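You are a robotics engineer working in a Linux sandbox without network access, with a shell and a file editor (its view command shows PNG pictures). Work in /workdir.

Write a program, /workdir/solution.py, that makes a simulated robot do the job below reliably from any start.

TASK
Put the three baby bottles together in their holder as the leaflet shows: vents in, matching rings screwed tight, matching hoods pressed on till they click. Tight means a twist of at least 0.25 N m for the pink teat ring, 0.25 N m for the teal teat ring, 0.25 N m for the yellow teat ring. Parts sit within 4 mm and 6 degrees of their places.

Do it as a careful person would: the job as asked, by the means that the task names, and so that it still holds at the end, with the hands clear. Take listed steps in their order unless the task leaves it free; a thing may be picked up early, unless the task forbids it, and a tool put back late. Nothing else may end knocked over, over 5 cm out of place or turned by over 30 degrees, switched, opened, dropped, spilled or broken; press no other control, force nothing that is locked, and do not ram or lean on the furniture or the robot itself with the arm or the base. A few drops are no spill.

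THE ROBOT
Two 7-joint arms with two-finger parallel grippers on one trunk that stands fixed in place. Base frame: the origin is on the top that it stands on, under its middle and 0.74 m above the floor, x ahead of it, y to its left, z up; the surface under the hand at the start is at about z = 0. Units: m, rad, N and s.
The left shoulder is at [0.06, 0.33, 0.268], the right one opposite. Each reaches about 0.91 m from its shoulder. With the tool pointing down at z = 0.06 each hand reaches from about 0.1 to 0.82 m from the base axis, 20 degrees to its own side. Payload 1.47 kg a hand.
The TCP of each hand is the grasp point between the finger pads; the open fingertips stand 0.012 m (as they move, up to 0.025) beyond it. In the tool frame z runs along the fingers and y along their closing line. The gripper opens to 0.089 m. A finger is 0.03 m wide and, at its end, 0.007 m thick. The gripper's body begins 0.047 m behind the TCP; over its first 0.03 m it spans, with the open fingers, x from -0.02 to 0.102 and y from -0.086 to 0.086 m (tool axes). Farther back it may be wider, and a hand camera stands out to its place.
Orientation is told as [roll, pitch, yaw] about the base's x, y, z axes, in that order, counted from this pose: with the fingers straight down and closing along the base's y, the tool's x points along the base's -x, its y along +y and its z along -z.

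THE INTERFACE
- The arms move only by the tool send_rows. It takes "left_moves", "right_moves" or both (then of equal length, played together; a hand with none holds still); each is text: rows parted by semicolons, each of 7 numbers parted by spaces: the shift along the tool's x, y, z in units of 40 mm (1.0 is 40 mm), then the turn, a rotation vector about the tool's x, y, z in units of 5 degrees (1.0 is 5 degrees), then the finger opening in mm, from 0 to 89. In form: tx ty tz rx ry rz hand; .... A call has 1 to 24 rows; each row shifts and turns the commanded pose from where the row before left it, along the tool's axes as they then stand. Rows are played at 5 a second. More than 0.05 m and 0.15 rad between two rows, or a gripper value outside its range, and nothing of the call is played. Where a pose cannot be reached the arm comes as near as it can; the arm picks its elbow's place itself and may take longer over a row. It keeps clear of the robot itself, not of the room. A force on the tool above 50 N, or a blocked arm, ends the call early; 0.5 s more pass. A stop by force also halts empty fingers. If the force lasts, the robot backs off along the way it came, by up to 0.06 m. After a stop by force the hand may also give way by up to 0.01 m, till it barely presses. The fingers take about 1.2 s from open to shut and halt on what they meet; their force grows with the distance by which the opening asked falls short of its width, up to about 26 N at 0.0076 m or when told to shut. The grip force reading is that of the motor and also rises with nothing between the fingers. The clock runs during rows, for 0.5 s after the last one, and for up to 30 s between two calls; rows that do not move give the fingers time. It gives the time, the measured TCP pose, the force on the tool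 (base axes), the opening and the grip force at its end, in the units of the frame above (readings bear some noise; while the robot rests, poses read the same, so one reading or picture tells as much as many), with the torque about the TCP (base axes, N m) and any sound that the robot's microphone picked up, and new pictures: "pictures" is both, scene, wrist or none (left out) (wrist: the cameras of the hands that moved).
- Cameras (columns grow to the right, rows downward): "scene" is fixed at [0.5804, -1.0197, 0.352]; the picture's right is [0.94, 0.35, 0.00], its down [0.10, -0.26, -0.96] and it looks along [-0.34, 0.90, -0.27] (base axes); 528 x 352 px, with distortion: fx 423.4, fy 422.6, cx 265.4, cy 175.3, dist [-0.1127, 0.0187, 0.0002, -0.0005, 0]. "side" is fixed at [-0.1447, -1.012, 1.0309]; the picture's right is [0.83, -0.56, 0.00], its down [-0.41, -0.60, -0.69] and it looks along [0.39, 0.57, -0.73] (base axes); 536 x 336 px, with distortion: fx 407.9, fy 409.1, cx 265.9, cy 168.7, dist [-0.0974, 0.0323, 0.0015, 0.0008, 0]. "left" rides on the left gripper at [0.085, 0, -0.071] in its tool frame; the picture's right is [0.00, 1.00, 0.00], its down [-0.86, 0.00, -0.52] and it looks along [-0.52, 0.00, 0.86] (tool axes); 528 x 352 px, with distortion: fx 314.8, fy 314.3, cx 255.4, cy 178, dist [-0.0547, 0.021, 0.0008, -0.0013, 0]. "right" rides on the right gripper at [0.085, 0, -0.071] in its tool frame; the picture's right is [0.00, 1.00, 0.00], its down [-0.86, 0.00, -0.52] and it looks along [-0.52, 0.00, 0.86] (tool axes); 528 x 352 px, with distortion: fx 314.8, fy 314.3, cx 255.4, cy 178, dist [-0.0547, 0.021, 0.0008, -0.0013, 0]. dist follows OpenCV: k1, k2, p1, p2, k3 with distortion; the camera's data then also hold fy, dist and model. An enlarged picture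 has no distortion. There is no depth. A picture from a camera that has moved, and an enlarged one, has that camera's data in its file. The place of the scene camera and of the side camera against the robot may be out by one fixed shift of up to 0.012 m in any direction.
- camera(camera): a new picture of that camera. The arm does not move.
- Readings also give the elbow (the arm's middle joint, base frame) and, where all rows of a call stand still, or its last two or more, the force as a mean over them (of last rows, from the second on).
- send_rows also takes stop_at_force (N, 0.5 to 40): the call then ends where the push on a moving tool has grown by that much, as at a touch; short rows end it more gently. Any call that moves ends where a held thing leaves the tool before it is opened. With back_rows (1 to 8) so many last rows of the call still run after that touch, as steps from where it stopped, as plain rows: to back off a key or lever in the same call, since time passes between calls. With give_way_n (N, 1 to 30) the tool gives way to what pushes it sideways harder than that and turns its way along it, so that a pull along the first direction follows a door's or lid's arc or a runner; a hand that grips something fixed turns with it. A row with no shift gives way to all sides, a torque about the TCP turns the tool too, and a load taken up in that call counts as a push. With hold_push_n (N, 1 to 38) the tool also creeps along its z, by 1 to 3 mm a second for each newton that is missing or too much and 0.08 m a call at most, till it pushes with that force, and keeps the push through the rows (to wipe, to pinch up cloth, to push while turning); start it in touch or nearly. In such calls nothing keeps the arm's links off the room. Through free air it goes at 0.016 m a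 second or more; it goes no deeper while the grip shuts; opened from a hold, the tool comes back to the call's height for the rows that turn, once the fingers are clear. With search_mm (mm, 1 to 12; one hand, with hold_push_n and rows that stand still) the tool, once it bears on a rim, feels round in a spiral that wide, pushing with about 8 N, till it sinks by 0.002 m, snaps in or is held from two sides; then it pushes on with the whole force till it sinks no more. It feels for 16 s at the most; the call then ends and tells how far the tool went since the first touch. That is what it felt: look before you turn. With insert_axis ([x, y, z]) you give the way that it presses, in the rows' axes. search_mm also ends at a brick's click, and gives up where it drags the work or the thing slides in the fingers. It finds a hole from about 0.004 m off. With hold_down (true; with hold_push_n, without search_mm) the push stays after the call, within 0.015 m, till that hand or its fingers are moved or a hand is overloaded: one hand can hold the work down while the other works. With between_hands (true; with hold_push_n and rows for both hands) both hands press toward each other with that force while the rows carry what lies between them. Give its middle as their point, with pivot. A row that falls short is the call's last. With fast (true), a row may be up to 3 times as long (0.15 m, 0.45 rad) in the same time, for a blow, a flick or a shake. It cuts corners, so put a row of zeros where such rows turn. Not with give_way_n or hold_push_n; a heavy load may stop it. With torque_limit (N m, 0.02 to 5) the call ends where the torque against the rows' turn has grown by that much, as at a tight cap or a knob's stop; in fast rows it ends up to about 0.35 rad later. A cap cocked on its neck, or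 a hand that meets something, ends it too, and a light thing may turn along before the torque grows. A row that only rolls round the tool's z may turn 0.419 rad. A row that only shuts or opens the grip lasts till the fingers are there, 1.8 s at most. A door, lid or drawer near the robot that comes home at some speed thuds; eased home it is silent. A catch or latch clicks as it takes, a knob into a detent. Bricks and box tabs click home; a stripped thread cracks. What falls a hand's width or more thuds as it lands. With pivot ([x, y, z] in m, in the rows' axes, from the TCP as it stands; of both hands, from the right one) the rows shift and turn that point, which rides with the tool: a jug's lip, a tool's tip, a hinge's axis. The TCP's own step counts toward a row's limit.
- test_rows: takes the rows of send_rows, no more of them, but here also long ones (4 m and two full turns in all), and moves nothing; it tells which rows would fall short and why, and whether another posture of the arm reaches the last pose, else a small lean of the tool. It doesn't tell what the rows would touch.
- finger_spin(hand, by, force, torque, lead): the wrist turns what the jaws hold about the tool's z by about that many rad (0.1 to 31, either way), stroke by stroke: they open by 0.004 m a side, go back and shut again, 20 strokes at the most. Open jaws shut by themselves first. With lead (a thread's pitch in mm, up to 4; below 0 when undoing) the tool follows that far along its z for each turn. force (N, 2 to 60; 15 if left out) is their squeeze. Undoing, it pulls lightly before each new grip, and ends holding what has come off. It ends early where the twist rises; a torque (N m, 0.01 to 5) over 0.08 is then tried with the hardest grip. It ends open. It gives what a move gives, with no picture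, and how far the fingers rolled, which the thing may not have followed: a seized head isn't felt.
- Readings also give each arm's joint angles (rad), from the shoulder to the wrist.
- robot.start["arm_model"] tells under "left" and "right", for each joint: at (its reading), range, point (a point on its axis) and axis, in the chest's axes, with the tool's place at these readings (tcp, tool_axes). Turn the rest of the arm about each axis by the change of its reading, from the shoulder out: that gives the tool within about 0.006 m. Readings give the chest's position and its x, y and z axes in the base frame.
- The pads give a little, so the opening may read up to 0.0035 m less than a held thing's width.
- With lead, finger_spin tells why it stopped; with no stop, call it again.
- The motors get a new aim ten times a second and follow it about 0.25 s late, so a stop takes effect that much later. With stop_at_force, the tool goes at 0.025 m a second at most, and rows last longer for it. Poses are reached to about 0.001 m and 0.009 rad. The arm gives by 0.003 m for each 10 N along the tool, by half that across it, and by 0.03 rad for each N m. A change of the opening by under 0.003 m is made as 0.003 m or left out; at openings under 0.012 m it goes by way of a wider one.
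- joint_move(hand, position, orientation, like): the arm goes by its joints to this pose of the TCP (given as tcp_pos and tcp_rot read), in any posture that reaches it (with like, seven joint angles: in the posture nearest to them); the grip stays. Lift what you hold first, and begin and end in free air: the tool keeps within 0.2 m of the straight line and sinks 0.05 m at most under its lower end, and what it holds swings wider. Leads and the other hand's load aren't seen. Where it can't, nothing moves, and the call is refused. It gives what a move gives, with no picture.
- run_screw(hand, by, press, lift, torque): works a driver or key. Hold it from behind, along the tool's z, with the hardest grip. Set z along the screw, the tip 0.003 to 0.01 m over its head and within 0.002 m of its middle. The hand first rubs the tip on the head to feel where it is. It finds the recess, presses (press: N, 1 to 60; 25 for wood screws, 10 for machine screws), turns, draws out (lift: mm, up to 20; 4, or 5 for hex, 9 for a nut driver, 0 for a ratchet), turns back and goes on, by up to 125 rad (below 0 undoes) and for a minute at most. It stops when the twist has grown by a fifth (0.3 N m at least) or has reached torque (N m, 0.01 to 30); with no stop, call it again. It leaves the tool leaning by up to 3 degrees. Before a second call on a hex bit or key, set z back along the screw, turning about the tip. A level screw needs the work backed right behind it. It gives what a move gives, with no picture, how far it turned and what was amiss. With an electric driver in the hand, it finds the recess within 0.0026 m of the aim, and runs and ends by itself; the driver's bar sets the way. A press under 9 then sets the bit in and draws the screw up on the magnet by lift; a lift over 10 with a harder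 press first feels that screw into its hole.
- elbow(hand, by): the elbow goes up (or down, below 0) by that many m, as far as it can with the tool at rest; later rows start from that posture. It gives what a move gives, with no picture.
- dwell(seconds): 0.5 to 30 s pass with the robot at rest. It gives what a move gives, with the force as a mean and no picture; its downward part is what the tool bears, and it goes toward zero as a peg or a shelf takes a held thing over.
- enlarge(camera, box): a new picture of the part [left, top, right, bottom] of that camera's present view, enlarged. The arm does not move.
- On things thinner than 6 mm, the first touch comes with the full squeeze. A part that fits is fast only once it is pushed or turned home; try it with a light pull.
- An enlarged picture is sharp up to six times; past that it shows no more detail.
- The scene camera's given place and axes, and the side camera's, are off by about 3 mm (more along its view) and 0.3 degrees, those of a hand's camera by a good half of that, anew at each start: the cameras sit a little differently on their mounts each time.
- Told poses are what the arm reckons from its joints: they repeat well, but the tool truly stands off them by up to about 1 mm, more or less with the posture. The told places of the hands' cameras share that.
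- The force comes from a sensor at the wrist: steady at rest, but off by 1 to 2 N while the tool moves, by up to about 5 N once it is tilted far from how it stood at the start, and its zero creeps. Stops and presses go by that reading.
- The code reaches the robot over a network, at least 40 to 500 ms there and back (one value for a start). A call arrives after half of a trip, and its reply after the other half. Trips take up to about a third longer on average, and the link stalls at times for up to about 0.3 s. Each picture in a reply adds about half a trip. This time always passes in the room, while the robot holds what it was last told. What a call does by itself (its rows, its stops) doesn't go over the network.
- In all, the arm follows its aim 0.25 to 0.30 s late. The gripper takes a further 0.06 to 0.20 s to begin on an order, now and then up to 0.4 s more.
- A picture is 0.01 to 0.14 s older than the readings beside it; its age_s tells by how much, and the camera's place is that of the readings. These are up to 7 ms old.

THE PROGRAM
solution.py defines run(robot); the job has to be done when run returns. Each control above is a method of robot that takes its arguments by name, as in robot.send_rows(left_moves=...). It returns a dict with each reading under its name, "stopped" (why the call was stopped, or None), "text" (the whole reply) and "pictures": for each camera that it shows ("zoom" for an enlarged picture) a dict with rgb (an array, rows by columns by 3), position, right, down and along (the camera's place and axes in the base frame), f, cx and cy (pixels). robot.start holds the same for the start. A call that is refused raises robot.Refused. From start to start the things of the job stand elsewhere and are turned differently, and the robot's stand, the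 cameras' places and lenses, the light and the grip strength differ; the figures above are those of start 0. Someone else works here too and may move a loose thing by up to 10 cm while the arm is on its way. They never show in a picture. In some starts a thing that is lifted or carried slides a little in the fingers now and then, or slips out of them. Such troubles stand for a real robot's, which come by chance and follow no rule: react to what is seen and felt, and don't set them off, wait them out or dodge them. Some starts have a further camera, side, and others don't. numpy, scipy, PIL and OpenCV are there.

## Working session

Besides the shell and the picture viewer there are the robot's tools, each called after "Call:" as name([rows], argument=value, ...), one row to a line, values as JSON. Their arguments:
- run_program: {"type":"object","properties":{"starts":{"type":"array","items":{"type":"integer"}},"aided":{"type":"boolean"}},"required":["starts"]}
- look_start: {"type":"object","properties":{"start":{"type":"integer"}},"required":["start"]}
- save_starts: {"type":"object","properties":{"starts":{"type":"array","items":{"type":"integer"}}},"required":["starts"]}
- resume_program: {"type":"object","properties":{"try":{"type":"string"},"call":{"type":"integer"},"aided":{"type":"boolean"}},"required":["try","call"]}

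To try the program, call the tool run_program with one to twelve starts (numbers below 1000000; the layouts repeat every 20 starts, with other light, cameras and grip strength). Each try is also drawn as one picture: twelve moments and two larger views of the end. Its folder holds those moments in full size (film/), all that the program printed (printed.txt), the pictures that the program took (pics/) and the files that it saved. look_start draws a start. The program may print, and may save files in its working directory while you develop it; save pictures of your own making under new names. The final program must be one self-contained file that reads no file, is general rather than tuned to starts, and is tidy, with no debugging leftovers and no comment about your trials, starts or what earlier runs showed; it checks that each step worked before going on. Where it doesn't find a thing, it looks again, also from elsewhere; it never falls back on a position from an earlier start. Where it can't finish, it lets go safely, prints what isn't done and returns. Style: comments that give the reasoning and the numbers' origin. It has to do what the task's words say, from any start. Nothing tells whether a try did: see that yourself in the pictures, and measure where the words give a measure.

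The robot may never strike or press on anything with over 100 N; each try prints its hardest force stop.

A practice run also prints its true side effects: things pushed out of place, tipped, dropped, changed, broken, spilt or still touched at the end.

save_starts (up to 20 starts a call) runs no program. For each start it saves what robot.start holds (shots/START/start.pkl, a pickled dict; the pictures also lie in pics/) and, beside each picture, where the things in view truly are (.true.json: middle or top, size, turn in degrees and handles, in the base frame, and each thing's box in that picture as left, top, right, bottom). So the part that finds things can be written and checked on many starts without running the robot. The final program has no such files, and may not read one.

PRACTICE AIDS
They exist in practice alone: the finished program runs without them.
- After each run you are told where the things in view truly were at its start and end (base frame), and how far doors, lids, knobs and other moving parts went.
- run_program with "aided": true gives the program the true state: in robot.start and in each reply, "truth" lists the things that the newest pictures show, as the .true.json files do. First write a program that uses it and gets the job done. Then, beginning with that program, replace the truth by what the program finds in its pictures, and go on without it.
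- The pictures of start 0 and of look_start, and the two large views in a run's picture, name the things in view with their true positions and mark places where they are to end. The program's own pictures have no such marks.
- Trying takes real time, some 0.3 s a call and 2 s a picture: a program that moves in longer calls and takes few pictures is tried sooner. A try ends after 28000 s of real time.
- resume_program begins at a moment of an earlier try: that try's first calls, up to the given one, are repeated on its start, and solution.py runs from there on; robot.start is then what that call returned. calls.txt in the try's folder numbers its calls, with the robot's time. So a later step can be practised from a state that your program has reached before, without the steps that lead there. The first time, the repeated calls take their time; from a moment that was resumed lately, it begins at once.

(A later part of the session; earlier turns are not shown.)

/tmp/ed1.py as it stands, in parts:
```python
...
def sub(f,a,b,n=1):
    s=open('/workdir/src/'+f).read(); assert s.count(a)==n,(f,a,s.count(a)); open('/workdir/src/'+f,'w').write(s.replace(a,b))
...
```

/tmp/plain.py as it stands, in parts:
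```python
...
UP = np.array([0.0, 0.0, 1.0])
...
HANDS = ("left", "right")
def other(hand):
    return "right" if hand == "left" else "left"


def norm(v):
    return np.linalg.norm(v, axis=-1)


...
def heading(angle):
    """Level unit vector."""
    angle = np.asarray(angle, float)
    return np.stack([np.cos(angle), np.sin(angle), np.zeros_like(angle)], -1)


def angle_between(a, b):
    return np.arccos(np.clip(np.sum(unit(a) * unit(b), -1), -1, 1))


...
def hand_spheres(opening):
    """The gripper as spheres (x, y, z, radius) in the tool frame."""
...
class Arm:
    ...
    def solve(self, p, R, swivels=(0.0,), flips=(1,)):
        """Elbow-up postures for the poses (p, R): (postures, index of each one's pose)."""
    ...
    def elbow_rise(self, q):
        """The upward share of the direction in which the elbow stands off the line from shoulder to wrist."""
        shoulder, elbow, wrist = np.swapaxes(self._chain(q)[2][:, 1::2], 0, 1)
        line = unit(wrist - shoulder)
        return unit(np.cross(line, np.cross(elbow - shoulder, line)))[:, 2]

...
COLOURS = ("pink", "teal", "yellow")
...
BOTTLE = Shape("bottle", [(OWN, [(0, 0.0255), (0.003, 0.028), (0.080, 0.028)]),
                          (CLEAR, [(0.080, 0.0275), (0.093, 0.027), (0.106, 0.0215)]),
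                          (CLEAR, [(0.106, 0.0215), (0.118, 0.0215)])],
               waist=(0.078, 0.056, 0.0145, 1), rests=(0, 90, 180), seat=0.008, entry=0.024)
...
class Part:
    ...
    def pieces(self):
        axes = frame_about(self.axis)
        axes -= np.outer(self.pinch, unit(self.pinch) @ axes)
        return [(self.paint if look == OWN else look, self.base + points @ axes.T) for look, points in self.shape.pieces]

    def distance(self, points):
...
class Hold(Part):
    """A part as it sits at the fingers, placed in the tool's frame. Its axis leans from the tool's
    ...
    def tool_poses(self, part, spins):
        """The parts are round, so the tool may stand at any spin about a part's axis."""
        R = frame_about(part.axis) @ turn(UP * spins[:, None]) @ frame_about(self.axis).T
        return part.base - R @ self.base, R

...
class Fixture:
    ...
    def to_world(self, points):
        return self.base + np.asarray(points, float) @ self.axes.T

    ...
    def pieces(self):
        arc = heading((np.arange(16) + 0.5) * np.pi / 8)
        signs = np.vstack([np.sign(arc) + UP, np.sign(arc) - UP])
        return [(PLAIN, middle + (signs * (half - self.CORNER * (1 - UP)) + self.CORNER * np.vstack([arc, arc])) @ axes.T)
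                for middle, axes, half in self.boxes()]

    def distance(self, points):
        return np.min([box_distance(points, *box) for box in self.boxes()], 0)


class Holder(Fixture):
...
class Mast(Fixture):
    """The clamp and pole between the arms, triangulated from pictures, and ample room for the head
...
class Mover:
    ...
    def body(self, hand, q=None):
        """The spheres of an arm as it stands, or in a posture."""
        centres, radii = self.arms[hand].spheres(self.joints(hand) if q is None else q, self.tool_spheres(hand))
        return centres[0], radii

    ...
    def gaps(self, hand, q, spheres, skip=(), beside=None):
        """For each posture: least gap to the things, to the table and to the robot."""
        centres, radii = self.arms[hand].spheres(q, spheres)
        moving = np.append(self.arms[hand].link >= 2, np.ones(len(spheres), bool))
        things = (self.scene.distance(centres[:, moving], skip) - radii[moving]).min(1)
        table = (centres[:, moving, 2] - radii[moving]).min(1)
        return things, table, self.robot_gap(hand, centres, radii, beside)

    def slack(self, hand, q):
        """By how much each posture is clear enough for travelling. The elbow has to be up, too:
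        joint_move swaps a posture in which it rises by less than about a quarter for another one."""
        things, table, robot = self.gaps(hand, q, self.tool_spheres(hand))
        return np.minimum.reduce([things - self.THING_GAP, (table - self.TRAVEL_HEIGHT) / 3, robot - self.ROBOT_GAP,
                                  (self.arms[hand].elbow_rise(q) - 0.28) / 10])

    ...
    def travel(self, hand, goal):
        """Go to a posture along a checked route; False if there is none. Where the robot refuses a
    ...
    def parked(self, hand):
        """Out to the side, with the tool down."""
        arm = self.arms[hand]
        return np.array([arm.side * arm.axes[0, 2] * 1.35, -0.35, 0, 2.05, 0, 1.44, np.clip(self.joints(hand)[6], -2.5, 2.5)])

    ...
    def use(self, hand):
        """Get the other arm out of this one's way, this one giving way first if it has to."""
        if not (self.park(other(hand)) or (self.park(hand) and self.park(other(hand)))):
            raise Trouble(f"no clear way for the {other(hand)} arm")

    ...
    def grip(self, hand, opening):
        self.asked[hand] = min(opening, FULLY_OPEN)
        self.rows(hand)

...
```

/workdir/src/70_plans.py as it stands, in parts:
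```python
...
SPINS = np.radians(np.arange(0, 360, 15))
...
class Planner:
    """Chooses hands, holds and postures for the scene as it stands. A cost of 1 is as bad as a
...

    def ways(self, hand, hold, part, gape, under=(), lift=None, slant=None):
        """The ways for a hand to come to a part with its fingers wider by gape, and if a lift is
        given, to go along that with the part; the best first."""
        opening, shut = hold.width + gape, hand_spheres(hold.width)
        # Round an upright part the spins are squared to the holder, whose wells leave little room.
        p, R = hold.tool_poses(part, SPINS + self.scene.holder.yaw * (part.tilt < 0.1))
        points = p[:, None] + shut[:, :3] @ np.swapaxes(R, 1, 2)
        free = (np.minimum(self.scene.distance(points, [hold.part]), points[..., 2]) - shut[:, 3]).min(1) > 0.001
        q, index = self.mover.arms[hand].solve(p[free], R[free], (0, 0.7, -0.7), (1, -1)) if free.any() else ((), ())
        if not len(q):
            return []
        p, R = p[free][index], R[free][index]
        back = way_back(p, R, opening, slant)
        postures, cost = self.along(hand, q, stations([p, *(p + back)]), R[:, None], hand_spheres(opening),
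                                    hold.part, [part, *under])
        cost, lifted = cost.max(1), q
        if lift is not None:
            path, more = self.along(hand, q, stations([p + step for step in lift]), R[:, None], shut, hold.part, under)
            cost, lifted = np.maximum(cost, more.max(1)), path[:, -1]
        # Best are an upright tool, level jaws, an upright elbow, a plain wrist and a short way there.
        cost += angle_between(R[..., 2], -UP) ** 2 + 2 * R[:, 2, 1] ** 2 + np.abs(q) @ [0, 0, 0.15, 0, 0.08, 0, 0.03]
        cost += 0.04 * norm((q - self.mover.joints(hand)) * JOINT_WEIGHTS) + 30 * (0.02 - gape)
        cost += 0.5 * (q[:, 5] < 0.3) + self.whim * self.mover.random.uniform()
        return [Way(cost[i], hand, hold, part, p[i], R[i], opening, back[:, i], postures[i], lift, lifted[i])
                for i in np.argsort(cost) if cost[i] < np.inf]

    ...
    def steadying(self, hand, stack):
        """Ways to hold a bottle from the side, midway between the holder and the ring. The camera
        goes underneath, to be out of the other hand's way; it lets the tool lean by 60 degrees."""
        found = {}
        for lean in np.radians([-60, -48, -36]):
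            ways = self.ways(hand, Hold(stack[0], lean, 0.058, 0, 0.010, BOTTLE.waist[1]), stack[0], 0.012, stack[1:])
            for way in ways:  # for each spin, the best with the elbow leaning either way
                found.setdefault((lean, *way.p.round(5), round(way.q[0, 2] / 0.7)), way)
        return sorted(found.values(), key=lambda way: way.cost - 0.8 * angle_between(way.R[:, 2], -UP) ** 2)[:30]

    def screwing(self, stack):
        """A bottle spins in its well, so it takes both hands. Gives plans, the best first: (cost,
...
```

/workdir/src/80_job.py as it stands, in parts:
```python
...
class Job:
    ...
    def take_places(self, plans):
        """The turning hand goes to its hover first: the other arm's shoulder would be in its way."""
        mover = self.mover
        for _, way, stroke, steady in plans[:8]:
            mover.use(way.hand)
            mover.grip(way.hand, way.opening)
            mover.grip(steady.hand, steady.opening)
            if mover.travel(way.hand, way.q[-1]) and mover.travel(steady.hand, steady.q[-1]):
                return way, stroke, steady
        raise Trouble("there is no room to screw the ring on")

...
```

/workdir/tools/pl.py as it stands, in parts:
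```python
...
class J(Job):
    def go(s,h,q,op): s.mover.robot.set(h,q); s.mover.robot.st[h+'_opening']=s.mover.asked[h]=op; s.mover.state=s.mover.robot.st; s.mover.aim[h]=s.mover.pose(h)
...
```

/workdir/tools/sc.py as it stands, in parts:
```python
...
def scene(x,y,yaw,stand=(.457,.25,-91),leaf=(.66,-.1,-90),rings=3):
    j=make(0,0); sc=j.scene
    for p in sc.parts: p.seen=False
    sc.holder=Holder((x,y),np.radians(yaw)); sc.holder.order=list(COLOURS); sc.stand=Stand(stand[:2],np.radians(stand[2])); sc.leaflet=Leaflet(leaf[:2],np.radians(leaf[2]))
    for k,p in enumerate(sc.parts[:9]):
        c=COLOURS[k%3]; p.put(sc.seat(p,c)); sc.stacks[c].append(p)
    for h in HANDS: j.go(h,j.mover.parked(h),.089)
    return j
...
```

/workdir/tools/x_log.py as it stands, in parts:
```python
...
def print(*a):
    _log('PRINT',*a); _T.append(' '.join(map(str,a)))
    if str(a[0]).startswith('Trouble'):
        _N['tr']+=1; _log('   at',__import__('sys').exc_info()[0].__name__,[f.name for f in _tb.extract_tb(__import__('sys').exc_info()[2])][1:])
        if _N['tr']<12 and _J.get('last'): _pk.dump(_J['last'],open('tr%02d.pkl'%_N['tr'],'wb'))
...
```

```bash
cd /workdir && cat > /tmp/a.py <<'E'
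import sys; sys.path.insert(0,'/workdir/tools')
from sc import *
for H in ((.23,-.12,-95),(.21,-.09,47),(.19,.08,101),(.17,-.17,141)):
  for c in COLOURS:
    j=scene(*H); m=j.mover; sc=j.scene; st=sc.stacks[c]; P=Planner(m); pl=P.screwing(st); print(H,c,st[0].base,len(pl))
    for cost,w,L,s in pl[:3]:
        for h in HANDS: j.go(h,m.parked(h),.089)
        t=time.process_time(); j.go(w.hand,m.parked(w.hand),w.opening); j.go(s.hand,m.parked(s.hand),s.opening)
        a=m.travel(w.hand,w.q[-1]); b=a and m.travel(s.hand,s.q[-1]); sl=m.slack(s.hand,s.q[-1:])
        r=''
        if not b:
            for h in HANDS: j.go(h,m.parked(h),.068)
            a2=m.travel(s.hand,s.q[-1]); j.go(s.hand,s.q[0],.056); b2=a2 and m.travel(w.hand,w.q[-1]); r='reverse %s %s'%(a2,b2)
        print('   %.1f'%cost,w.hand,round(np.degrees(w.hold.lean)),L,'steady',round(np.degrees(s.hold.lean)),round(np.degrees(np.arctan2(-s.R[1,2],-s.R[0,2]))),s.q[-1].round(1),a,b,sl,r,'%.0fs'%(time.process_time()-t))
        if b: break
E
python3 /tmp/a.py
```

```text
(0.23, -0.12, -95) pink [ 0.237 -0.034  0.008] 31
   2.8 right 0 2.0 steady -60 25 [ 0.5  0.4 -0.1  1.8  0.7  1.7  0.6] True True [0.]  0s
(0.23, -0.12, -95) teal [ 0.23  -0.12   0.008] 16
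   2.9 right 0 2.0 steady -60 -5 [0.7 1.2 0.  0.5 0.7 2.2 0.9] True True [0.]  0s
(0.23, -0.12, -95) yellow [ 0.223 -0.206  0.008] 16
   3.3 left 0 1.75 steady -60 -35 [-0.1  0.1 -0.1  2.2  0.4  1.8  0.3] True False [0.] reverse True True 4s
   3.3 left 0 1.75 steady -60 -50 [-0.2 -0.  -0.1  2.3  0.5  1.8  0.4] True False [0.] reverse True True 4s
   3.4 left 0 1.5 steady -60 -65 [-0.3 -0.2 -0.2  2.5  0.5  1.7  0.4] True False [0.] reverse True True 4s
(0.21, -0.09, 47) pink [ 0.151 -0.153  0.008] 11
   3.4 left 0 1.75 steady -60 -178 [ 2.3 -0.4  0.2  2.7 -0.5  1.7 -0.5] True False [0.] reverse True True 8s
   3.5 left 0 1.5 steady -60 -43 [ 0.  -0.2 -0.2  2.5  0.5  1.7  0.4] True False [0.] reverse True True 4s
   3.5 left 0 1.75 steady -60 -178 [ 1.7 -0.5  0.8  2.7 -0.3  1.6 -0.7] True False [0.] reverse True True 8s
(0.21, -0.09, 47) teal [ 0.21  -0.09   0.008] 9
   3.0 left 0 2.0 steady -60 -43 [ 0.2 -0.  -0.2  2.4  0.6  1.7  0.5] True True [0.]  0s
(0.21, -0.09, 47) yellow [ 0.269 -0.027  0.008] 30
   2.7 right 0 2.0 steady -60 2 [ 0.5  0.8 -0.   1.2  0.6  2.1  0.6] True True [-0.]  0s
(0.19, 0.08, 101) pink [ 0.206 -0.004  0.008] 37
   2.8 right 0 2.0 steady -60 -4 [ 0.6  0.6 -0.   1.5  0.5  2.   0.5] True True [-0.]  0s
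(0.19, 0.08, 101) teal [0.19  0.08  0.008] 8
   2.9 right 0 2.0 steady -60 11 [ 0.4  0.3 -0.1  2.   0.5  1.8  0.4] True True [0.]  0s
(0.19, 0.08, 101) yellow [0.174 0.164 0.008] 17
   3.2 right 0 1.75 steady -60 11 [ 0.3  0.2 -0.1  2.1  0.4  1.9  0.3] True False [-0.003] reverse True True 5s
   3.3 right 0 1.5 steady -60 26 [ 0.2  0.  -0.1  2.3  0.4  1.8  0.4] True False [-0.008] reverse True True 5s
   3.5 right 0 1.75 steady -60 -169 [ 2.1 -0.3  0.2  2.6 -0.5  1.7 -0.5] True False [0.] reverse True True 8s
(0.17, -0.17, 141) pink [ 0.237 -0.224  0.008] 19
   3.2 right 0 2.0 steady -60 36 [ 0.8  0.5 -0.1  1.7  1.   1.5  0.9] True True [0.]  0s
(0.17, -0.17, 141) teal [ 0.17  -0.17   0.008] 6
   3.3 right 0 2.0 steady -60 51 [ 0.9 -0.  -0.2  2.4  1.2  1.2  0.8] True True [-0.]  0s
(0.17, -0.17, 141) yellow [ 0.103 -0.116  0.008] 6
   3.7 left 0 2.0 steady -60 -159 [ 2.6 -0.4  0.3  2.7 -0.5  1.7 -0.6] True False [0.] reverse True True 8s
   3.8 left 0 2.0 steady -60 -159 [ 2.  -0.6  0.8  2.8 -0.4  1.5 -0.8] True False [0.] reverse True True 7s
   3.8 left -15 2.0 steady -60 -159 [ 2.6 -0.4  0.3  2.7 -0.5  1.7 -0.6] True False [0.] reverse True True 5s
```

```bash
cd /workdir && cat > /tmp/ed2.py <<'E'
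import sys; sys.path.insert(0,'/tmp')
from ed1 import sub
P='70_plans.py'; J='80_job.py'
sub(P,'''        """Ways to hold a bottle from the side, midway between the holder and the ring. The camera
        goes underneath, to be out of the other hand's way; it lets the tool lean by 60 degrees."""
        found = {}
        for lean in np.radians([-60, -48, -36]):
            ways = self.ways(hand, Hold(stack[0], lean, 0.058, 0, 0.010, BOTTLE.waist[1]), stack[0], 0.012, stack[1:])
            for way in ways:  # for each spin, the best with the elbow leaning either way
                found.setdefault((lean, *way.p.round(5), round(way.q[0, 2] / 0.7)), way)
        return sorted(found.values(), key=lambda way: way.cost - 0.8 * angle_between(way.R[:, 2], -UP) ** 2)[:30]
''','''        """Ways to hold a bottle from the side, midway between the holder and the ring. The camera
        is out of the other hand's way underneath, where it lets the tool lean by 60 degrees. Close
        to the robot it may have to go on top, or the hand may have to come in from the front."""
        found = {}
        for lean, slant in itertools.product(np.radians([-60, -48, 60, 75]), (None, UP + heading(0))):
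            hold = Hold(stack[0], lean, 0.058, 0, 0.010, BOTTLE.waist[1])
            for way in self.ways(hand, hold, stack[0], 0.012, stack[1:], slant=slant):
                found.setdefault((lean, *way.p.round(5), round(way.q[0, 2] / 0.7)), way)  # one for each spin and elbow
        return sorted(found.values(), key=lambda way: way.cost - 0.8 * way.hold.lean ** 2 + 0.5 * (way.hold.lean > 0))[:40]
''')
sub(J,'''        """The turning hand goes to its hover first: the other arm's shoulder would be in its way."""
        mover = self.mover
        for _, way, stroke, steady in plans[:8]:
            mover.use(way.hand)
            mover.grip(way.hand, way.opening)
            mover.grip(steady.hand, steady.opening)
            if mover.travel(way.hand, way.q[-1]) and mover.travel(steady.hand, steady.q[-1]):
                return way, stroke, steady
''','''        """Bring both hands to their hovers. The arm that goes first may bar the other's way."""
        mover = self.mover
        for _, way, stroke, steady in plans[:8]:
            for first, second in ((way, steady), (steady, way)):
                mover.use(first.hand)
                mover.grip(first.hand, first.opening)
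                mover.grip(second.hand, second.opening)
                if mover.travel(first.hand, first.q[-1]) and mover.travel(second.hand, second.q[-1]):
                    return way, stroke, steady
''')
E
python3 /tmp/ed2.py && tools/build.sh && cp solution.py /tmp/plain.py
cat > tools/scmap.py <<'E'
"screwing feasibility over random holder poses: scmap.py first last"
import sys; sys.path.insert(0,'/workdir/tools')
from sc import *
for n in range(int(sys.argv[1]),int(sys.argv[2])):
    g=np.random.default_rng(1000+n)
    while 1:
        h=Holder((g.uniform(.12,.3),g.uniform(-.21,.17)),np.radians(g.uniform(-180,180)))
        Q=np.vstack([p for _,p in h.pieces()]+[h.to_world([[x,y,.01] for x in(-.06,0,.06) for y in(-.04,.04)])])
        if Mast(yaw=-np.pi/2).distance(Q).min()>.03 and norm((Q[:,None]-[[.06,.33,0],[.06,-.33,0]])[...,:2]).min()>.11: break
    o=[]
    for c in COLOURS:
        j=scene(*h.base[:2],np.degrees(h.yaw),stand=(.45,.35,-90)); st=j.scene.stacks[c]
        if st[0].base[0]>.3: continue
        t=time.process_time(); pl=Planner(j.mover).screwing(st)
        try:
            w,L,s=j.take_places(pl) if pl else (None,)*3
            r='NOPLAN' if not pl else '%s%d/%.2f/s%d#%d'%(w.hand[0],round(np.degrees(w.hold.lean)),L,round(np.degrees(s.hold.lean)),[p[3] is s and p[1] is w for p in pl].index(True))
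            if pl:
                j.mover.use('left'); j.mover.use('right')
        except Trouble as e: r='FAIL(%s)'%e
        o.append('%s %s %.0fs'%(st[0].base[:2].round(2),r,time.process_time()-t))
    print(n,h.base[:2].round(3),round(np.degrees(h.yaw)),' | '.join(o),flush=True)
E
export OMP_NUM_THREADS=1; (timeout 560 python3 tools/scmap.py 0 30 > out/sm_a.txt 2>&1 &) ; timeout 560 python3 tools/scmap.py 30 60 > out/sm_b.txt 2>&1; sleep 5; cat out/sm_a.txt out/sm_b.txt
```

```text
0 [0.214 0.019] -10 [0.13 0.04] NOPLAN 0s | [0.21 0.02] l0/2.00/s-60#0 3s | [0.3 0. ] l0/2.00/s-60#0 6s
1 [ 0.274 -0.181] -108 [ 0.27 -0.18] l0/2.00/s-60#0 3s | [ 0.25 -0.26] l-15/1.50/s-60#0 9s
2 [ 0.189 -0.074] 89 [ 0.19 -0.16] l0/2.00/s-60#0 12s | [ 0.19 -0.07] r0/2.00/s-60#0 2s | [0.19 0.01] r0/2.00/s-60#0 5s
3 [0.239 0.076] 80 [ 0.22 -0.01] r0/2.00/s-60#0 5s | [0.24 0.08] r0/2.00/s-60#0 3s | [0.25 0.16] r0/2.00/s-60#0 4s
4 [0.189 0.026] 121 [ 0.23 -0.05] l0/2.00/s-60#0 5s | [0.19 0.03] r0/2.00/s-60#0 2s | [0.14 0.1 ] r0/2.00/s-60#0 8s
5 [0.235 0.107] 172 [0.23 0.11] l0/2.00/s-60#0 3s | [0.15 0.12] r0/1.75/s-60#0 10s
6 [0.181 0.018] -73 [0.16 0.1 ] r0/2.00/s-60#0 10s | [0.18 0.02] l0/2.00/s-60#0 3s | [ 0.21 -0.06] r0/2.00/s-60#0 5s
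7 [ 0.201 -0.135] -51 [ 0.15 -0.07] l0/2.00/s-60#0 4s | [ 0.2  -0.13] l0/2.00/s-60#0 2s | [ 0.26 -0.2 ] l0/1.75/s-60#0 4s
8 [0.15  0.099] -102 [0.17 0.18] l0/2.00/s-60#0 3s | [0.15 0.1 ] r0/2.00/s-60#0 3s | [0.13 0.01] r0/2.00/s-60#0 5s
9 [ 0.221 -0.021] -170 [ 0.22 -0.02] l0/2.00/s-60#0 2s | [ 0.14 -0.04] NOPLAN 0s
10 [0.297 0.113] 89 [0.29 0.03] r0/2.00/s-60#0 12s | [0.3  0.11] r0/2.00/s-60#0 3s | [0.3 0.2] r0/1.75/s-60#0 2s
11 [0.171 0.004] -103 [0.19 0.09] r0/2.00/s-60#0 5s | [0.17 0.  ] r0/2.00/s-60#0 3s | [ 0.15 -0.08] l0/2.00/s-60#0 4s
12 [0.175 0.087] -94 [0.18 0.17] l0/2.00/s-60#0 3s | [0.18 0.09] r0/2.00/s-60#0 3s | [0.17 0.  ] r0/2.00/s-60#0 5s
13 [ 0.263 -0.18 ] 62 [ 0.22 -0.26] l-15/0.50/s-60#0 11s | [ 0.26 -0.18] l0/2.00/s-60#0 2s
14 [ 0.299 -0.016] -96 [ 0.3  -0.02] l0/2.00/s-60#0 3s | [ 0.29 -0.1 ] l0/2.00/s-60#0 5s
15 [0.183 0.054] -67 [0.15 0.13] r0/2.00/s-60#0 12s | [0.18 0.05] r0/2.00/s-60#0 2s | [ 0.22 -0.03] l0/2.00/s-60#0 5s
16 [ 0.224 -0.052] -6 [ 0.14 -0.04] NOPLAN 0s | [ 0.22 -0.05] r0/2.00/s-60#0 3s
17 [0.285 0.102] 170 [0.29 0.1 ] r0/2.00/s-60#0 3s | [0.2  0.12] r0/1.75/s-60#0 9s
18 [ 0.227 -0.037] 134 [ 0.29 -0.1 ] l0/2.00/s-60#0 5s | [ 0.23 -0.04] r0/2.00/s-60#0 2s | [0.17 0.03] r0/2.00/s-60#0 3s
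19 [ 0.269 -0.129] 74 [ 0.25 -0.21] l0/2.00/s-60#0 10s | [ 0.27 -0.13] l0/2.00/s-60#0 2s | [ 0.29 -0.05] r0/2.00/s-60#0 5s
20 [ 0.224 -0.102] -153 [ 0.22 -0.1 ] l0/2.00/s-60#0 1s | [ 0.15 -0.14] l0/2.00/s-60#0 18s
21 [ 0.187 -0.179] 177 [ 0.27 -0.18] l0/2.00/s-60#0 5s | [ 0.19 -0.18] r0/2.00/s-60#0 2s | [ 0.1  -0.17] l-15/1.25/s-60#0 17s
22 [ 0.236 -0.015] 87 [ 0.23 -0.1 ] l0/2.00/s-60#0 5s | [ 0.24 -0.01] r0/2.00/s-60#0 2s | [0.24 0.07] r0/2.00/s-60#0 5s
23 [0.255 0.103] -84 [0.24 0.19] r0/1.50/s-60#0 4s | [0.25 0.1 ] r0/2.00/s-60#0 3s | [0.26 0.02] r0/2.00/s-60#0 5s
24 [0.279 0.027] -165 [0.28 0.03] l0/2.00/s-60#0 2s | [0.2 0. ] l0/2.00/s-60#0 3s
25 [0.268 0.029] -122 [0.27 0.03] l0/2.00/s-60#0 2s | [ 0.22 -0.04] l0/2.00/s-60#0 4s
26 [0.151 0.016] -110 [0.18 0.1 ] r0/2.00/s-60#0 5s | [0.15 0.02] r0/2.00/s-60#0 3s | [ 0.12 -0.06] l0/2.00/s-60#0 3s
27 [0.122 0.134] 177 [0.21 0.13] r0/2.00/s-60#0 5s | [0.12 0.13] NOPLAN 0s | [0.04 0.14] r0/2.00/s-60#0 10s
28 [ 0.267 -0.063] 63 [ 0.23 -0.14] l0/2.00/s-60#0 4s | [ 0.27 -0.06] l0/2.00/s-60#0 2s
29 [0.271 0.103] -162 [0.27 0.1 ] l0/2.00/s-60#0 3s | [0.19 0.08] l0/2.00/s-60#0 4s
30 [0.224 0.167] 70 [0.19 0.09] l0/2.00/s-60#0 5s | [0.22 0.17] l0/2.00/s-60#0 2s | [0.25 0.25] l0/2.00/s-60#0 2s
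31 [0.245 0.151] 58 [0.2  0.08] l0/2.00/s-60#0 5s | [0.24 0.15] r0/2.00/s-60#0 3s | [0.29 0.22] r0/1.50/s-60#0 4s
32 [ 0.278 -0.121] 179 [ 0.28 -0.12] r0/2.00/s-60#0 3s | [ 0.19 -0.12] r0/2.00/s-60#0 4s
33 [0.269 0.122] 151 [0.27 0.12] r0/2.00/s-60#0 2s | [0.19 0.16] r0/1.75/s-60#0 11s
34 [ 0.296 -0.149] -152 [ 0.3  -0.15] l0/2.00/s-60#0 3s | [ 0.22 -0.19] l0/1.50/s-60#0 11s
35 [ 0.178 -0.066] 104 [ 0.2  -0.15] l0/2.00/s-60#0 5s | [ 0.18 -0.07] l0/2.00/s-60#0 3s | [0.16 0.02] r0/2.00/s-60#0 4s
36 [ 0.298 -0.004] 9 [ 0.21 -0.02] r0/2.00/s-60#0 3s | [ 0.3 -0. ] l0/2.00/s-60#0 3s
37 [ 0.178 -0.093] 39 [ 0.11 -0.15] l0/1.75/s-60#0 21s | [ 0.18 -0.09] l0/2.00/s-60#0 2s | [ 0.24 -0.04] r0/2.00/s-60#0 6s
38 [ 0.179 -0.173] -38 [ 0.11 -0.12] l0/1.75/s-60#0 20s | [ 0.18 -0.17] r0/2.00/s-60#0 2s | [ 0.25 -0.23] l0/2.00/s-60#0 12s
39 [ 0.276 -0.027] 19 [ 0.2  -0.06] l0/2.00/s-60#0 3s | [ 0.28 -0.03] l0/2.00/s-60#0 3s
40 [0.269 0.087] 76 [0.25 0.  ] FAIL(no clear way for the right arm) 17s | [0.27 0.09] r0/2.00/s-60#0 3s | [0.29 0.17] r0/1.75/s-60#0 4s
41 [ 0.282 -0.057] 138 [ 0.28 -0.06] r0/2.00/s-60#0 2s | [ 0.22 -0.  ] r0/2.00/s-60#0 4s
42 [ 0.184 -0.069] 27 [ 0.11 -0.11] l-15/2.00/s-60#0 13s | [ 0.18 -0.07] l0/2.00/s-60#0 3s | [ 0.26 -0.03] r0/2.00/s-60#0 5s
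43 [ 0.276 -0.156] 32 [ 0.2 -0.2] r0/2.00/s-60#0 10s | [ 0.28 -0.16] l0/2.00/s-60#0 3s
44 [0.286 0.086] 106 [0.29 0.09] r0/2.00/s-60#0 3s | [0.26 0.17] r0/1.75/s-60#0 4s
45 [ 0.273 -0.095] 79 [ 0.26 -0.18] l0/2.00/s-60#0 4s | [ 0.27 -0.1 ] l0/2.00/s-60#0 3s | [ 0.29 -0.01] r0/2.00/s-60#0 5s
46 [ 0.275 -0.11 ] 24 [ 0.2  -0.15] l0/2.00/s-60#0 14s | [ 0.27 -0.11] l0/2.00/s-60#0 2s
47 [ 0.22  -0.048] -61 [0.18 0.03] r0/2.00/s-60#0 4s | [ 0.22 -0.05] r0/2.00/s-60#0 3s | [ 0.26 -0.12] l0/2.00/s-60#0 5s
48 [ 0.251 -0.165] 159 [ 0.25 -0.16] r0/2.00/s-60#0 2s | [ 0.17 -0.13] r0/2.00/s-60#0 4s
49 [ 0.166 -0.002] 100 [ 0.18 -0.09] r0/2.00/s-60#0 5s | [ 0.17 -0.  ] r0/2.00/s-60#0 2s | [0.15 0.08] r0/2.00/s-60#0 8s
50 [ 0.21  -0.097] 179 [ 0.3 -0.1] l0/2.00/s-60#0 5s | [ 0.21 -0.1 ] r0/2.00/s-60#0 2s | [ 0.12 -0.09] FAIL(no clear way for the right arm) 25s
51 [ 0.259 -0.134] -110 [ 0.29 -0.05] r0/2.00/s-60#0 5s | [ 0.26 -0.13] l0/2.00/s-60#0 2s | [ 0.23 -0.22] l0/1.75/s-60#0 10s
52 [0.288 0.129] -124 [0.29 0.13] l0/2.00/s-60#0 3s | [0.24 0.06] l0/2.00/s-60#0 5s
53 [ 0.272 -0.094] 118 [ 0.27 -0.09] r0/2.00/s-60#0 2s | [ 0.23 -0.02] r0/2.00/s-60#0 5s
54 [ 0.252 -0.059] -123 [0.3  0.01] r0/2.00/s-60#0 5s | [ 0.25 -0.06] l0/2.00/s-60#0 2s | [ 0.21 -0.13] l0/2.00/s-60#0 4s
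55 [ 0.264 -0.176] 30 [ 0.19 -0.22] r0/0.50/s-48#0 10s | [ 0.26 -0.18] l0/2.00/s-60#0 3s
56 [ 0.286 -0.163] -14 [ 0.2  -0.14] r0/2.00/s-60#0 5s | [ 0.29 -0.16] r0/2.00/s-60#0 3s
57 [ 0.192 -0.024] -62 [0.15 0.05] r0/2.00/s-60#0 3s | [ 0.19 -0.02] r0/2.00/s-60#0 2s | [ 0.23 -0.1 ] r0/2.00/s-60#0 5s
58 [ 0.128 -0.15 ] -9 [ 0.04 -0.14] l0/1.75/s-60#0 19s | [ 0.13 -0.15] r15/0.50/s-48#0 3s | [ 0.21 -0.16] l0/2.00/s-60#0 5s
59 [ 0.253 -0.18 ] -5 [ 0.17 -0.17] r0/2.00/s-60#0 3s | [ 0.25 -0.18] r0/2.00/s-60#0 2s
```

```bash
cd /workdir && cat > /tmp/a.py <<'E'
import sys; sys.path.insert(0,'/workdir/tools')
from sc import *
for H,c in (((.241,-.053,166),'yellow'),((.224,-.052,-6),'pink'),((.214,.019,-10),'pink')):
 j=scene(*H); m=j.mover; sc=j.scene; st=sc.stacks[c]; P=Planner(m); pl=P.screwing(st); print(H,[(round(float(a),1),w.hand,round(np.degrees(w.hold.lean)),float(L),round(np.degrees(s.hold.lean))) for a,w,L,s in pl[:6]])
 if pl: j.take_places(pl); continue
 for hand in HANDS:
  arm=m.arms[hand]
  for lean in (-60,-54,-48,60,75,88):
    hold=Hold(st[0],np.radians(lean),.058,0,.010,.056); sp=np.radians(np.arange(0,360,7.5))+sc.holder.yaw
    p,R=hold.tool_poses(st[0],sp); S_=hand_spheres(.068); pts=p[:,None]+S_[:,:3]@np.swapaxes(R,1,2)
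    g=(np.minimum(sc.distance(pts,[st[0]]),pts[...,2])-S_[:,3]).min(1); out=[]
    for k in np.nonzero(g>.001)[0]:
        q,i=arm.solve(p[k:k+1],R[k:k+1],(0,.5,-.5,1,-1,1.5,-1.5),(1,-1))
        b=round(np.degrees(np.arctan2(-R[k,1,2],-R[k,0,2])))
        if not len(q): out.append('%d:noik'%b); continue
        th,tb,rb=m.gaps(hand,q,S_,[st[0]],m.body(other(hand),m.parked(other(hand)))); sc_=np.minimum(rb-.01,th-.0025); i=sc_.argmax()
        out.append('%d:%.0f/%.0f(s%.1f e%.1f)'%(b,th[i]*1e3,rb[i]*1e3,q[i,2],arm.elbow_rise(q[i:i+1])[0]))
    print(hand,lean,' '.join(out))
E
python3 /tmp/a.py
```

```text
(0.241, -0.053, 166) [(4.5, 'right', 0, 1.5, 75), (4.9, 'right', -15, 1.25, 75), (8.6, 'left', -15, 0.25, -60), (8.6, 'right', -15, 0.25, -48), (8.9, 'right', -15, 0.25, -48), (9.0, 'right', -15, 0.25, 60)]
(0.224, -0.052, -6) []
left -60 -111:6/-19(s-0.5 e0.9) -103:13/-22(s0.5 e0.9) -96:13/-13(s-0.5 e0.9) -88:3/-16(s1.5 e0.1)
left -54 -118:2/7(s-0.5 e1.0) -111:9/-7(s0.0 e1.0) -103:9/-10(s0.5 e0.9) -96:9/-16(s-0.5 e0.9)
left -48 -118:3/22(s0.0 e1.0) -111:3/6(s-0.5 e1.0) -103:3/-3(s-0.5 e1.0) -96:3/-13(s-0.5 e1.0)
left 60 -111:6/-19(s-0.5 e0.9) -103:12/-22(s-0.5 e0.9) -96:12/-13(s-0.5 e0.9) -88:3/-16(s1.5 e0.1)
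left 75 -118:2/-20(s-1.4 e-0.0) -111:-5/-42(s-0.5 e0.9) -103:-23/-48(s1.5 e-0.0) -96:-12/-33(s1.5 e0.0) -88:-1/-6(s1.5 e0.0)
left 88 69:1/60(s0.5 e0.4) 76:4/36(s0.9 e0.5) -118:-30/-25(s-1.5 e-0.1) -111:-17/-50(s-1.5 e-0.1) -103:-26/-58(s1.5 e-0.0) -96:-23/-39(s1.5 e-0.0) -88:-20/-10(s1.5 e0.0) -81:-14/14(s1.0 e0.5)
right -60 -111:noik -103:noik -96:noik -88:3/4(s-1.5 e0.7)
right -54 -118:3/-10(s1.0 e0.9) -111:noik -103:noik -96:noik
right -48 -118:3/13(s0.0 e1.0) -111:3/8(s-0.5 e1.0) -103:noik -96:3/12(s-0.0 e1.0)
right 60 -111:noik -103:noik -96:noik -88:3/4(s-1.5 e0.7)
right 75 -118:2/-65(s-0.2 e-0.0) -111:noik -103:noik -96:noik -88:9/-9(s0.9 e0.1)
right 88 69:1/96(s0.5 e0.9) 76:4/61(s-0.5 e0.9) -118:3/-28(s-0.7 e0.3) -111:12/-53(s-0.6 e0.2) -103:14/-61(s0.4 e0.3) -96:13/-42(s0.5 e0.5) -88:11/-13(s0.7 e-0.3) -81:1/-3(s0.5 e0.7)
(0.214, 0.019, -10) []
left -60 72:3/14(s0.0 e0.7) 80:8/30(s-1.4 e0.7) 88:6/6(s-1.5 e0.7) 95:noik 102:noik
left -54 80:8/23(s-1.0 e0.9) 88:6/15(s-0.5 e1.0) 95:noik 102:noik
left -48 80:3/22(s-0.5 e1.0) 88:3/17(s-0.0 e1.0) 95:3/18(s-0.0 e1.0) 102:noik
left 60 72:3/14(s0.0 e0.7) 80:8/30(s-1.4 e0.7) 88:6/6(s-1.5 e0.7) 95:noik 102:noik
left 75 72:9/52(s1.0 e0.1) 80:10/21(s1.0 e0.1) 88:7/-62(s0.3 e-0.0) 95:noik 102:noik
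left 88 65:1/32(s-0.0 e0.5) 72:11/14(s0.4 e0.2) 80:11/-2(s0.5 e0.7) 88:8/-16(s0.8 e0.4) 95:6/-41(s0.7 e0.2) 102:6/-55(s0.4 e0.3) 110:2/-45(s-0.6 e0.2)
right -60 72:3/11(s0.5 e0.9) 80:8/-4(s1.0 e0.7) 88:6/-9(s1.5 e0.1) 95:7/-9(s0.0 e1.0) 102:6/-16(s0.5 e0.9)
right -54 80:8/-9(s1.4 e0.2) 88:6/-14(s0.0 e1.0) 95:7/-8(s0.5 e0.9) 102:6/-3(s0.5 e0.9)
right -48 80:3/-4(s1.4 e0.2) 88:3/-9(s1.4 e0.2) 95:3/-3(s1.4 e0.3) 102:3/5(s1.4 e0.3)
right 60 72:3/11(s1.0 e0.7) 80:8/-4(s1.0 e0.7) 88:6/-9(s1.5 e0.1) 95:7/-9(s-0.5 e0.9) 102:6/-16(s-0.5 e0.9)
right 75 72:9/43(s1.0 e0.6) 80:10/14(s1.0 e0.6) 88:7/-9(s1.0 e0.6) 95:-16/-30(s1.5 e-0.0) 102:-31/-42(s1.5 e-0.0)
right 88 65:1/67(s0.5 e0.9) 72:11/51(s0.5 e0.9) 80:-4/21(s1.0 e0.5) 88:-13/-10(s1.0 e0.5) 95:-14/-38(s1.0 e0.5) 102:-32/-52(s-1.5 e-0.0) 110:-24/-42(s-0.5 e0.9)
```

```bash
cd /workdir && cat > /tmp/ed2.py <<'E'
import sys; sys.path.insert(0,'/tmp')
from ed1 import sub
P='70_plans.py'; J='80_job.py'
sub(P,'lift=None, slant=None):','lift=None, slant=None, spins=SPINS):')
sub(P,'hold.tool_poses(part, SPINS + self','hold.tool_poses(part, spins + self')
sub(P,'''        for lean, slant in itertools.product(np.radians([-60, -48, 60, 75]), (None, UP + heading(0))):
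            hold = Hold(stack[0], lean, 0.058, 0, 0.010, BOTTLE.waist[1])
            for way in self.ways(hand, hold, stack[0], 0.012, stack[1:], slant=slant):
                found.setdefault((lean, *way.p.round(5), round(way.q[0, 2] / 0.7)), way)  # one for each spin and elbow
''','''        for spins, slant in itertools.product((SPINS, SPINS + SPINS[1] / 2), (None, UP + heading(0))):
            for lean in np.radians([-60, -48, 60, 75, 88]) if len(found) < 30 else ():
                hold = Hold(stack[0], lean, 0.058, 0, 0.010, BOTTLE.waist[1])
                for way in self.ways(hand, hold, stack[0], 0.012, stack[1:], slant=slant, spins=spins):
                    found.setdefault((lean, *way.p.round(5), round(way.q[0, 2] / 0.7)), way)  # one for each elbow
''')
E
python3 /tmp/ed2.py && tools/build.sh && cp solution.py /tmp/plain.py
cat > /tmp/a.py <<'E'
import sys; sys.path.insert(0,'/workdir/tools')
from sc import *
for H,c in (((.241,-.053,166),'yellow'),((.235,-.058,158),'yellow'),((.224,-.052,-6),'pink'),((.214,.019,-10),'pink'),((.221,-.021,-170),'yellow'),((.122,.134,177),'teal'),((.23,0,0),'pink'),((.24,0,0),'pink'),((.23,-.05,0),'pink'),((.23,.05,10),'pink')):
 t=time.process_time(); j=scene(*H); m=j.mover; sc=j.scene; st=sc.stacks[c]; P=Planner(m); pl=P.screwing(st); print(H,'%.0fs'%(time.process_time()-t),[(round(float(a),1),w.hand,round(np.degrees(w.hold.lean)),float(L),round(np.degrees(s.hold.lean)),round(np.degrees(np.arctan2(-s.R[1,2],-s.R[0,2])))) for a,w,L,s in pl[:5]])
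 if pl:
    try: j.take_places(pl)
    except Trouble as e: print(e)
E
python3 /tmp/a.py
```

```text
(0.241, -0.053, 166) 3s [(3.9, 'right', 0, 2.0, -60, 68), (4.0, 'right', 0, 2.0, -60, 68), (4.1, 'right', 0, 2.0, -60, 68), (4.5, 'right', 0, 1.5, 75, 76)]
(0.235, -0.058, 158) 4s [(3.4, 'right', 0, 2.0, -60, 68), (3.6, 'right', 0, 2.0, -60, 68), (3.6, 'right', 0, 2.0, -60, 68), (3.9, 'right', 0, 2.0, -60, 60), (4.0, 'right', 0, 2.0, -60, 60)]
(0.224, -0.052, -6) 1s []
(0.214, 0.019, -10) 2s [(4.9, 'right', 15, 2.0, 75, 72), (5.0, 'right', 0, 1.75, 75, 72), (5.7, 'right', -15, 1.0, 75, 72), (6.7, 'right', 15, 0.75, 60, 72)]
(0.221, -0.021, -170) 2s [(4.7, 'left', 0, 1.75, 75, -72), (4.7, 'left', 15, 2.0, 75, -72), (5.6, 'left', -15, 1.0, 75, -72), (6.3, 'left', 15, 0.75, 60, -72), (10.3, 'left', -15, 0.25, 60, -72)]
(0.122, 0.134, 177) 1s []
(0.23, 0, 0) 1s []
(0.24, 0, 0) 3s [(4.2, 'left', 15, 1.0, -48, -90), (4.3, 'right', 15, 1.0, -48, 90), (4.4, 'right', -15, 1.0, -48, 90), (6.3, 'left', -30, 0.5, -48, -90)]
(0.23, -0.05, 0) 1s []
(0.23, 0.05, 10) 2s [(4.1, 'left', 0, 2.0, -60, -73), (4.5, 'left', -15, 1.75, -60, -73), (9.9, 'left', -15, 0.25, 60, -73), (10.1, 'left', -15, 0.25, 60, -73)]
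```

```bash
cd /workdir && grep -v "    rows" runs/031_start15/log.txt | awk '$1>270 && $1<900' | grep -v "load\|  err\|approach" | cut -c1-170; ls runs/031_start15/*.pkl | grep -v /v0
```

```text
 291.5    22 #184   surveyed 10 unseen [] {'pink': 2, 'teal': 2, 'yellow': 1} ['pink', 'teal', 'yellow']
 291.5    24 #184 push left blue vent lean -110 cost 2.8 at [0.3217 0.3461 0.0331] 
 304.9    24 #190    look 28 blue vent moved [-1.2 -3.4 -0.2] ev 0.98/0.97 edge 98/98 err [-2.6 -3.4 -1. ] tilt 81/80
 306.7    24 #192    look 29 blue vent moved [-0.  -4.5 -0.9] ev 0.75/0.97 edge 86/91 err [-2.6 -7.9 -1.9] tilt 78/80
 306.7    24 #192 PRINT Trouble: the blue vent is a little off.
 309.4    28 #194 push left blue vent lean -110 cost 2.9 at [0.3219 0.3391 0.031 ] 
 315.4    28 #198    look 30 blue vent moved [ 0.4  3.5 -0.4] ev 0.95/0.97 edge 101/101 err [-2.2 -4.4 -2.3] tilt 79/80
 317.2    28 #200    look 31 blue vent moved [-0.4 -1.7  1.4] ev 0.72/0.96 edge 80/87 err [-2.6 -6.1 -0.8] tilt 78/80
 326.5    28 #205 survey
 371.7    31 #227   surveyed 10 unseen [] {'pink': 2, 'teal': 2, 'yellow': 1} ['pink', 'teal', 'yellow']
 371.7    33 #227 push left blue vent lean 110 cost 4.7 at [0.3119 0.3211 0.0336] 
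 387.9    33 #235    look 32 blue vent moved [ 1.1 -0.5 -0.6] ev 0.99/0.98 edge 100/100 err [ 0.6 -0.4 -0.9] tilt 80/80
 389.8    33 #237    look 33 blue vent moved [ 0.9 -0.6 -0.5] ev 0.99/0.98 edge 150/150 err [ 1.5 -1.  -1.4] tilt 80/80
 398.9    33 #242 survey
 450.0    35 #267   surveyed 10 unseen [] {'pink': 2, 'teal': 2, 'yellow': 1} ['pink', 'teal', 'yellow']
 450.0    38 #267 push left blue vent lean -110 cost 4.0 at [0.3019 0.3043 0.0359] 
 469.1    38 #275    look 34 blue vent moved [-0.5 -1.2  0.2] ev 0.96/0.97 edge 95/99 err [-1.1 -1.2  0.4] tilt 82/81
 470.9    38 #277    look 35 blue vent moved [-0.3 -2.  -0.2] ev 0.73/0.96 edge 85/92 err [-1.4 -3.2  0.2] tilt 80/81
 480.3    38 #282 survey
 529.9    41 #306   surveyed 10 unseen [] {'pink': 2, 'teal': 2, 'yellow': 1} ['pink', 'teal', 'yellow']
 529.9    48 #306 make_room blue vent
 529.9    48 #306 PRINT Trouble: the blue vent can't be reached.
 529.9    48 #306    at Trouble ['step', 'g', 'make_room']
 529.9    48 #306 survey
 588.3    51 #328   surveyed 10 unseen [] {'pink': 2, 'teal': 2, 'yellow': 1} ['pink', 'teal', 'yellow']
 588.3    59 #328 make_room blue vent
 588.3    59 #328 PRINT Trouble: the blue vent can't be reached.
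 588.3    59 #328    at Trouble ['step', 'g', 'make_room']
 588.3    59 #328 survey
 646.2    61 #350   surveyed 10 unseen [] {'pink': 2, 'teal': 2, 'yellow': 1} ['pink', 'teal', 'yellow']
 646.2    69 #350 make_room blue vent
 646.2    69 #350 PRINT Trouble: the blue vent can't be reached.
 646.2    69 #350    at Trouble ['step', 'g', 'make_room']
 646.2    69 #350 survey
 704.2    72 #372   surveyed 10 unseen [] {'pink': 2, 'teal': 2, 'yellow': 1} ['pink', 'teal', 'yellow']
 704.2    72 #372 pick right pink teat ring lean 0 cost 0.1 at [ 0.2785 -0.5586  0.0248] 
 718.0    72 #378    look 36 pink teat ring moved [ 0.7  0.1 -0. ] ev 0.92/0.98 edge 134/140 err [-0.8  0.5 -0.5] tilt 0/0
 719.4    72 #380    look 37 pink teat ring moved [-0.2  0.  -0.1] ev 0.92/0.98 edge 172/177 err [-1.   0.6 -0.6] tilt 0/0
 727.5    72 #384 put right pink teat ring lean 0 cost 0.3 at [ 0.1254 -0.1233  0.1431] pink
 731.5    73 #387    look 38 blue vent moved [ 0.1 -0.5  0. ] ev 0.54/0.91 edge 32/37 err [ 0.6 -0.8 -0.5] tilt 0/0
 732.8    73 #389    look 39 blue vent moved [-0.   0.4  0. ] ev 0.05/0.56 edge 7/13 err [ 0.5 -0.4 -0.5] tilt 0/0
 745.0    73 #400    look 40 pink teat ring moved [0.2 0.5 0. ] ev 0.82/0.77 edge 145/154 err [ 0.7 -1.  -1.3] tilt 0/0
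 745.0    76 #400 screw pink teat ring
 780.7    84 #416    look 41 pink teat ring moved [0.1 0.2 0. ] ev 0.91/0.96 edge 77/87 err [ 0.8 -0.8 -1.3] tilt 0/0
 782.6    84 #418    look 42 pink teat ring moved [-0.   0.4  0. ] ev 0.60/0.96 edge 76/81 err [ 0.7 -0.4 -1.3] tilt 0/0
 789.4    84 #423    look 43 pink teat ring moved [-1.2 -0.7  0. ] ev 0.79/0.84 edge 133/144 err [-0.5 -0.1 -1.3] tilt 0/0
 790.7    84 #425    look 44 pink teat ring moved [-0.4 -0.1  0. ] ev 0.83/0.88 edge 150/158 err [-0.9 -0.2 -1.3] tilt 0/0
 875.8    86 #469 pick right teal teat ring lean -15 cost 0.5 at [ 0.2206 -0.291   0.0281] 
 888.0    86 #476    look 45 teal teat ring moved [-0.2 -0.5 -0.1] ev 0.65/0.81 edge 100/140 err [-1.2 -0.8 -0.3] tilt 0/0
 889.4    86 #478    look 46 teal teat ring moved [0. 0. 0.] ev -0.92/-0.97 edge 0/172 err [-59.2 -42.8  -0.3] tilt 0/0
 889.4    86 #478 PRINT Trouble: the teal teat ring is not where it was.
 891.6    86 #480 survey
runs/031_start15/sv02.pkl
runs/031_start15/sv03.pkl
runs/031_start15/sv04.pkl
runs/031_start15/tr01.pkl
runs/031_start15/tr02.pkl
runs/031_start15/tr03.pkl
runs/031_start15/tr04.pkl
runs/031_start15/tr05.pkl
```

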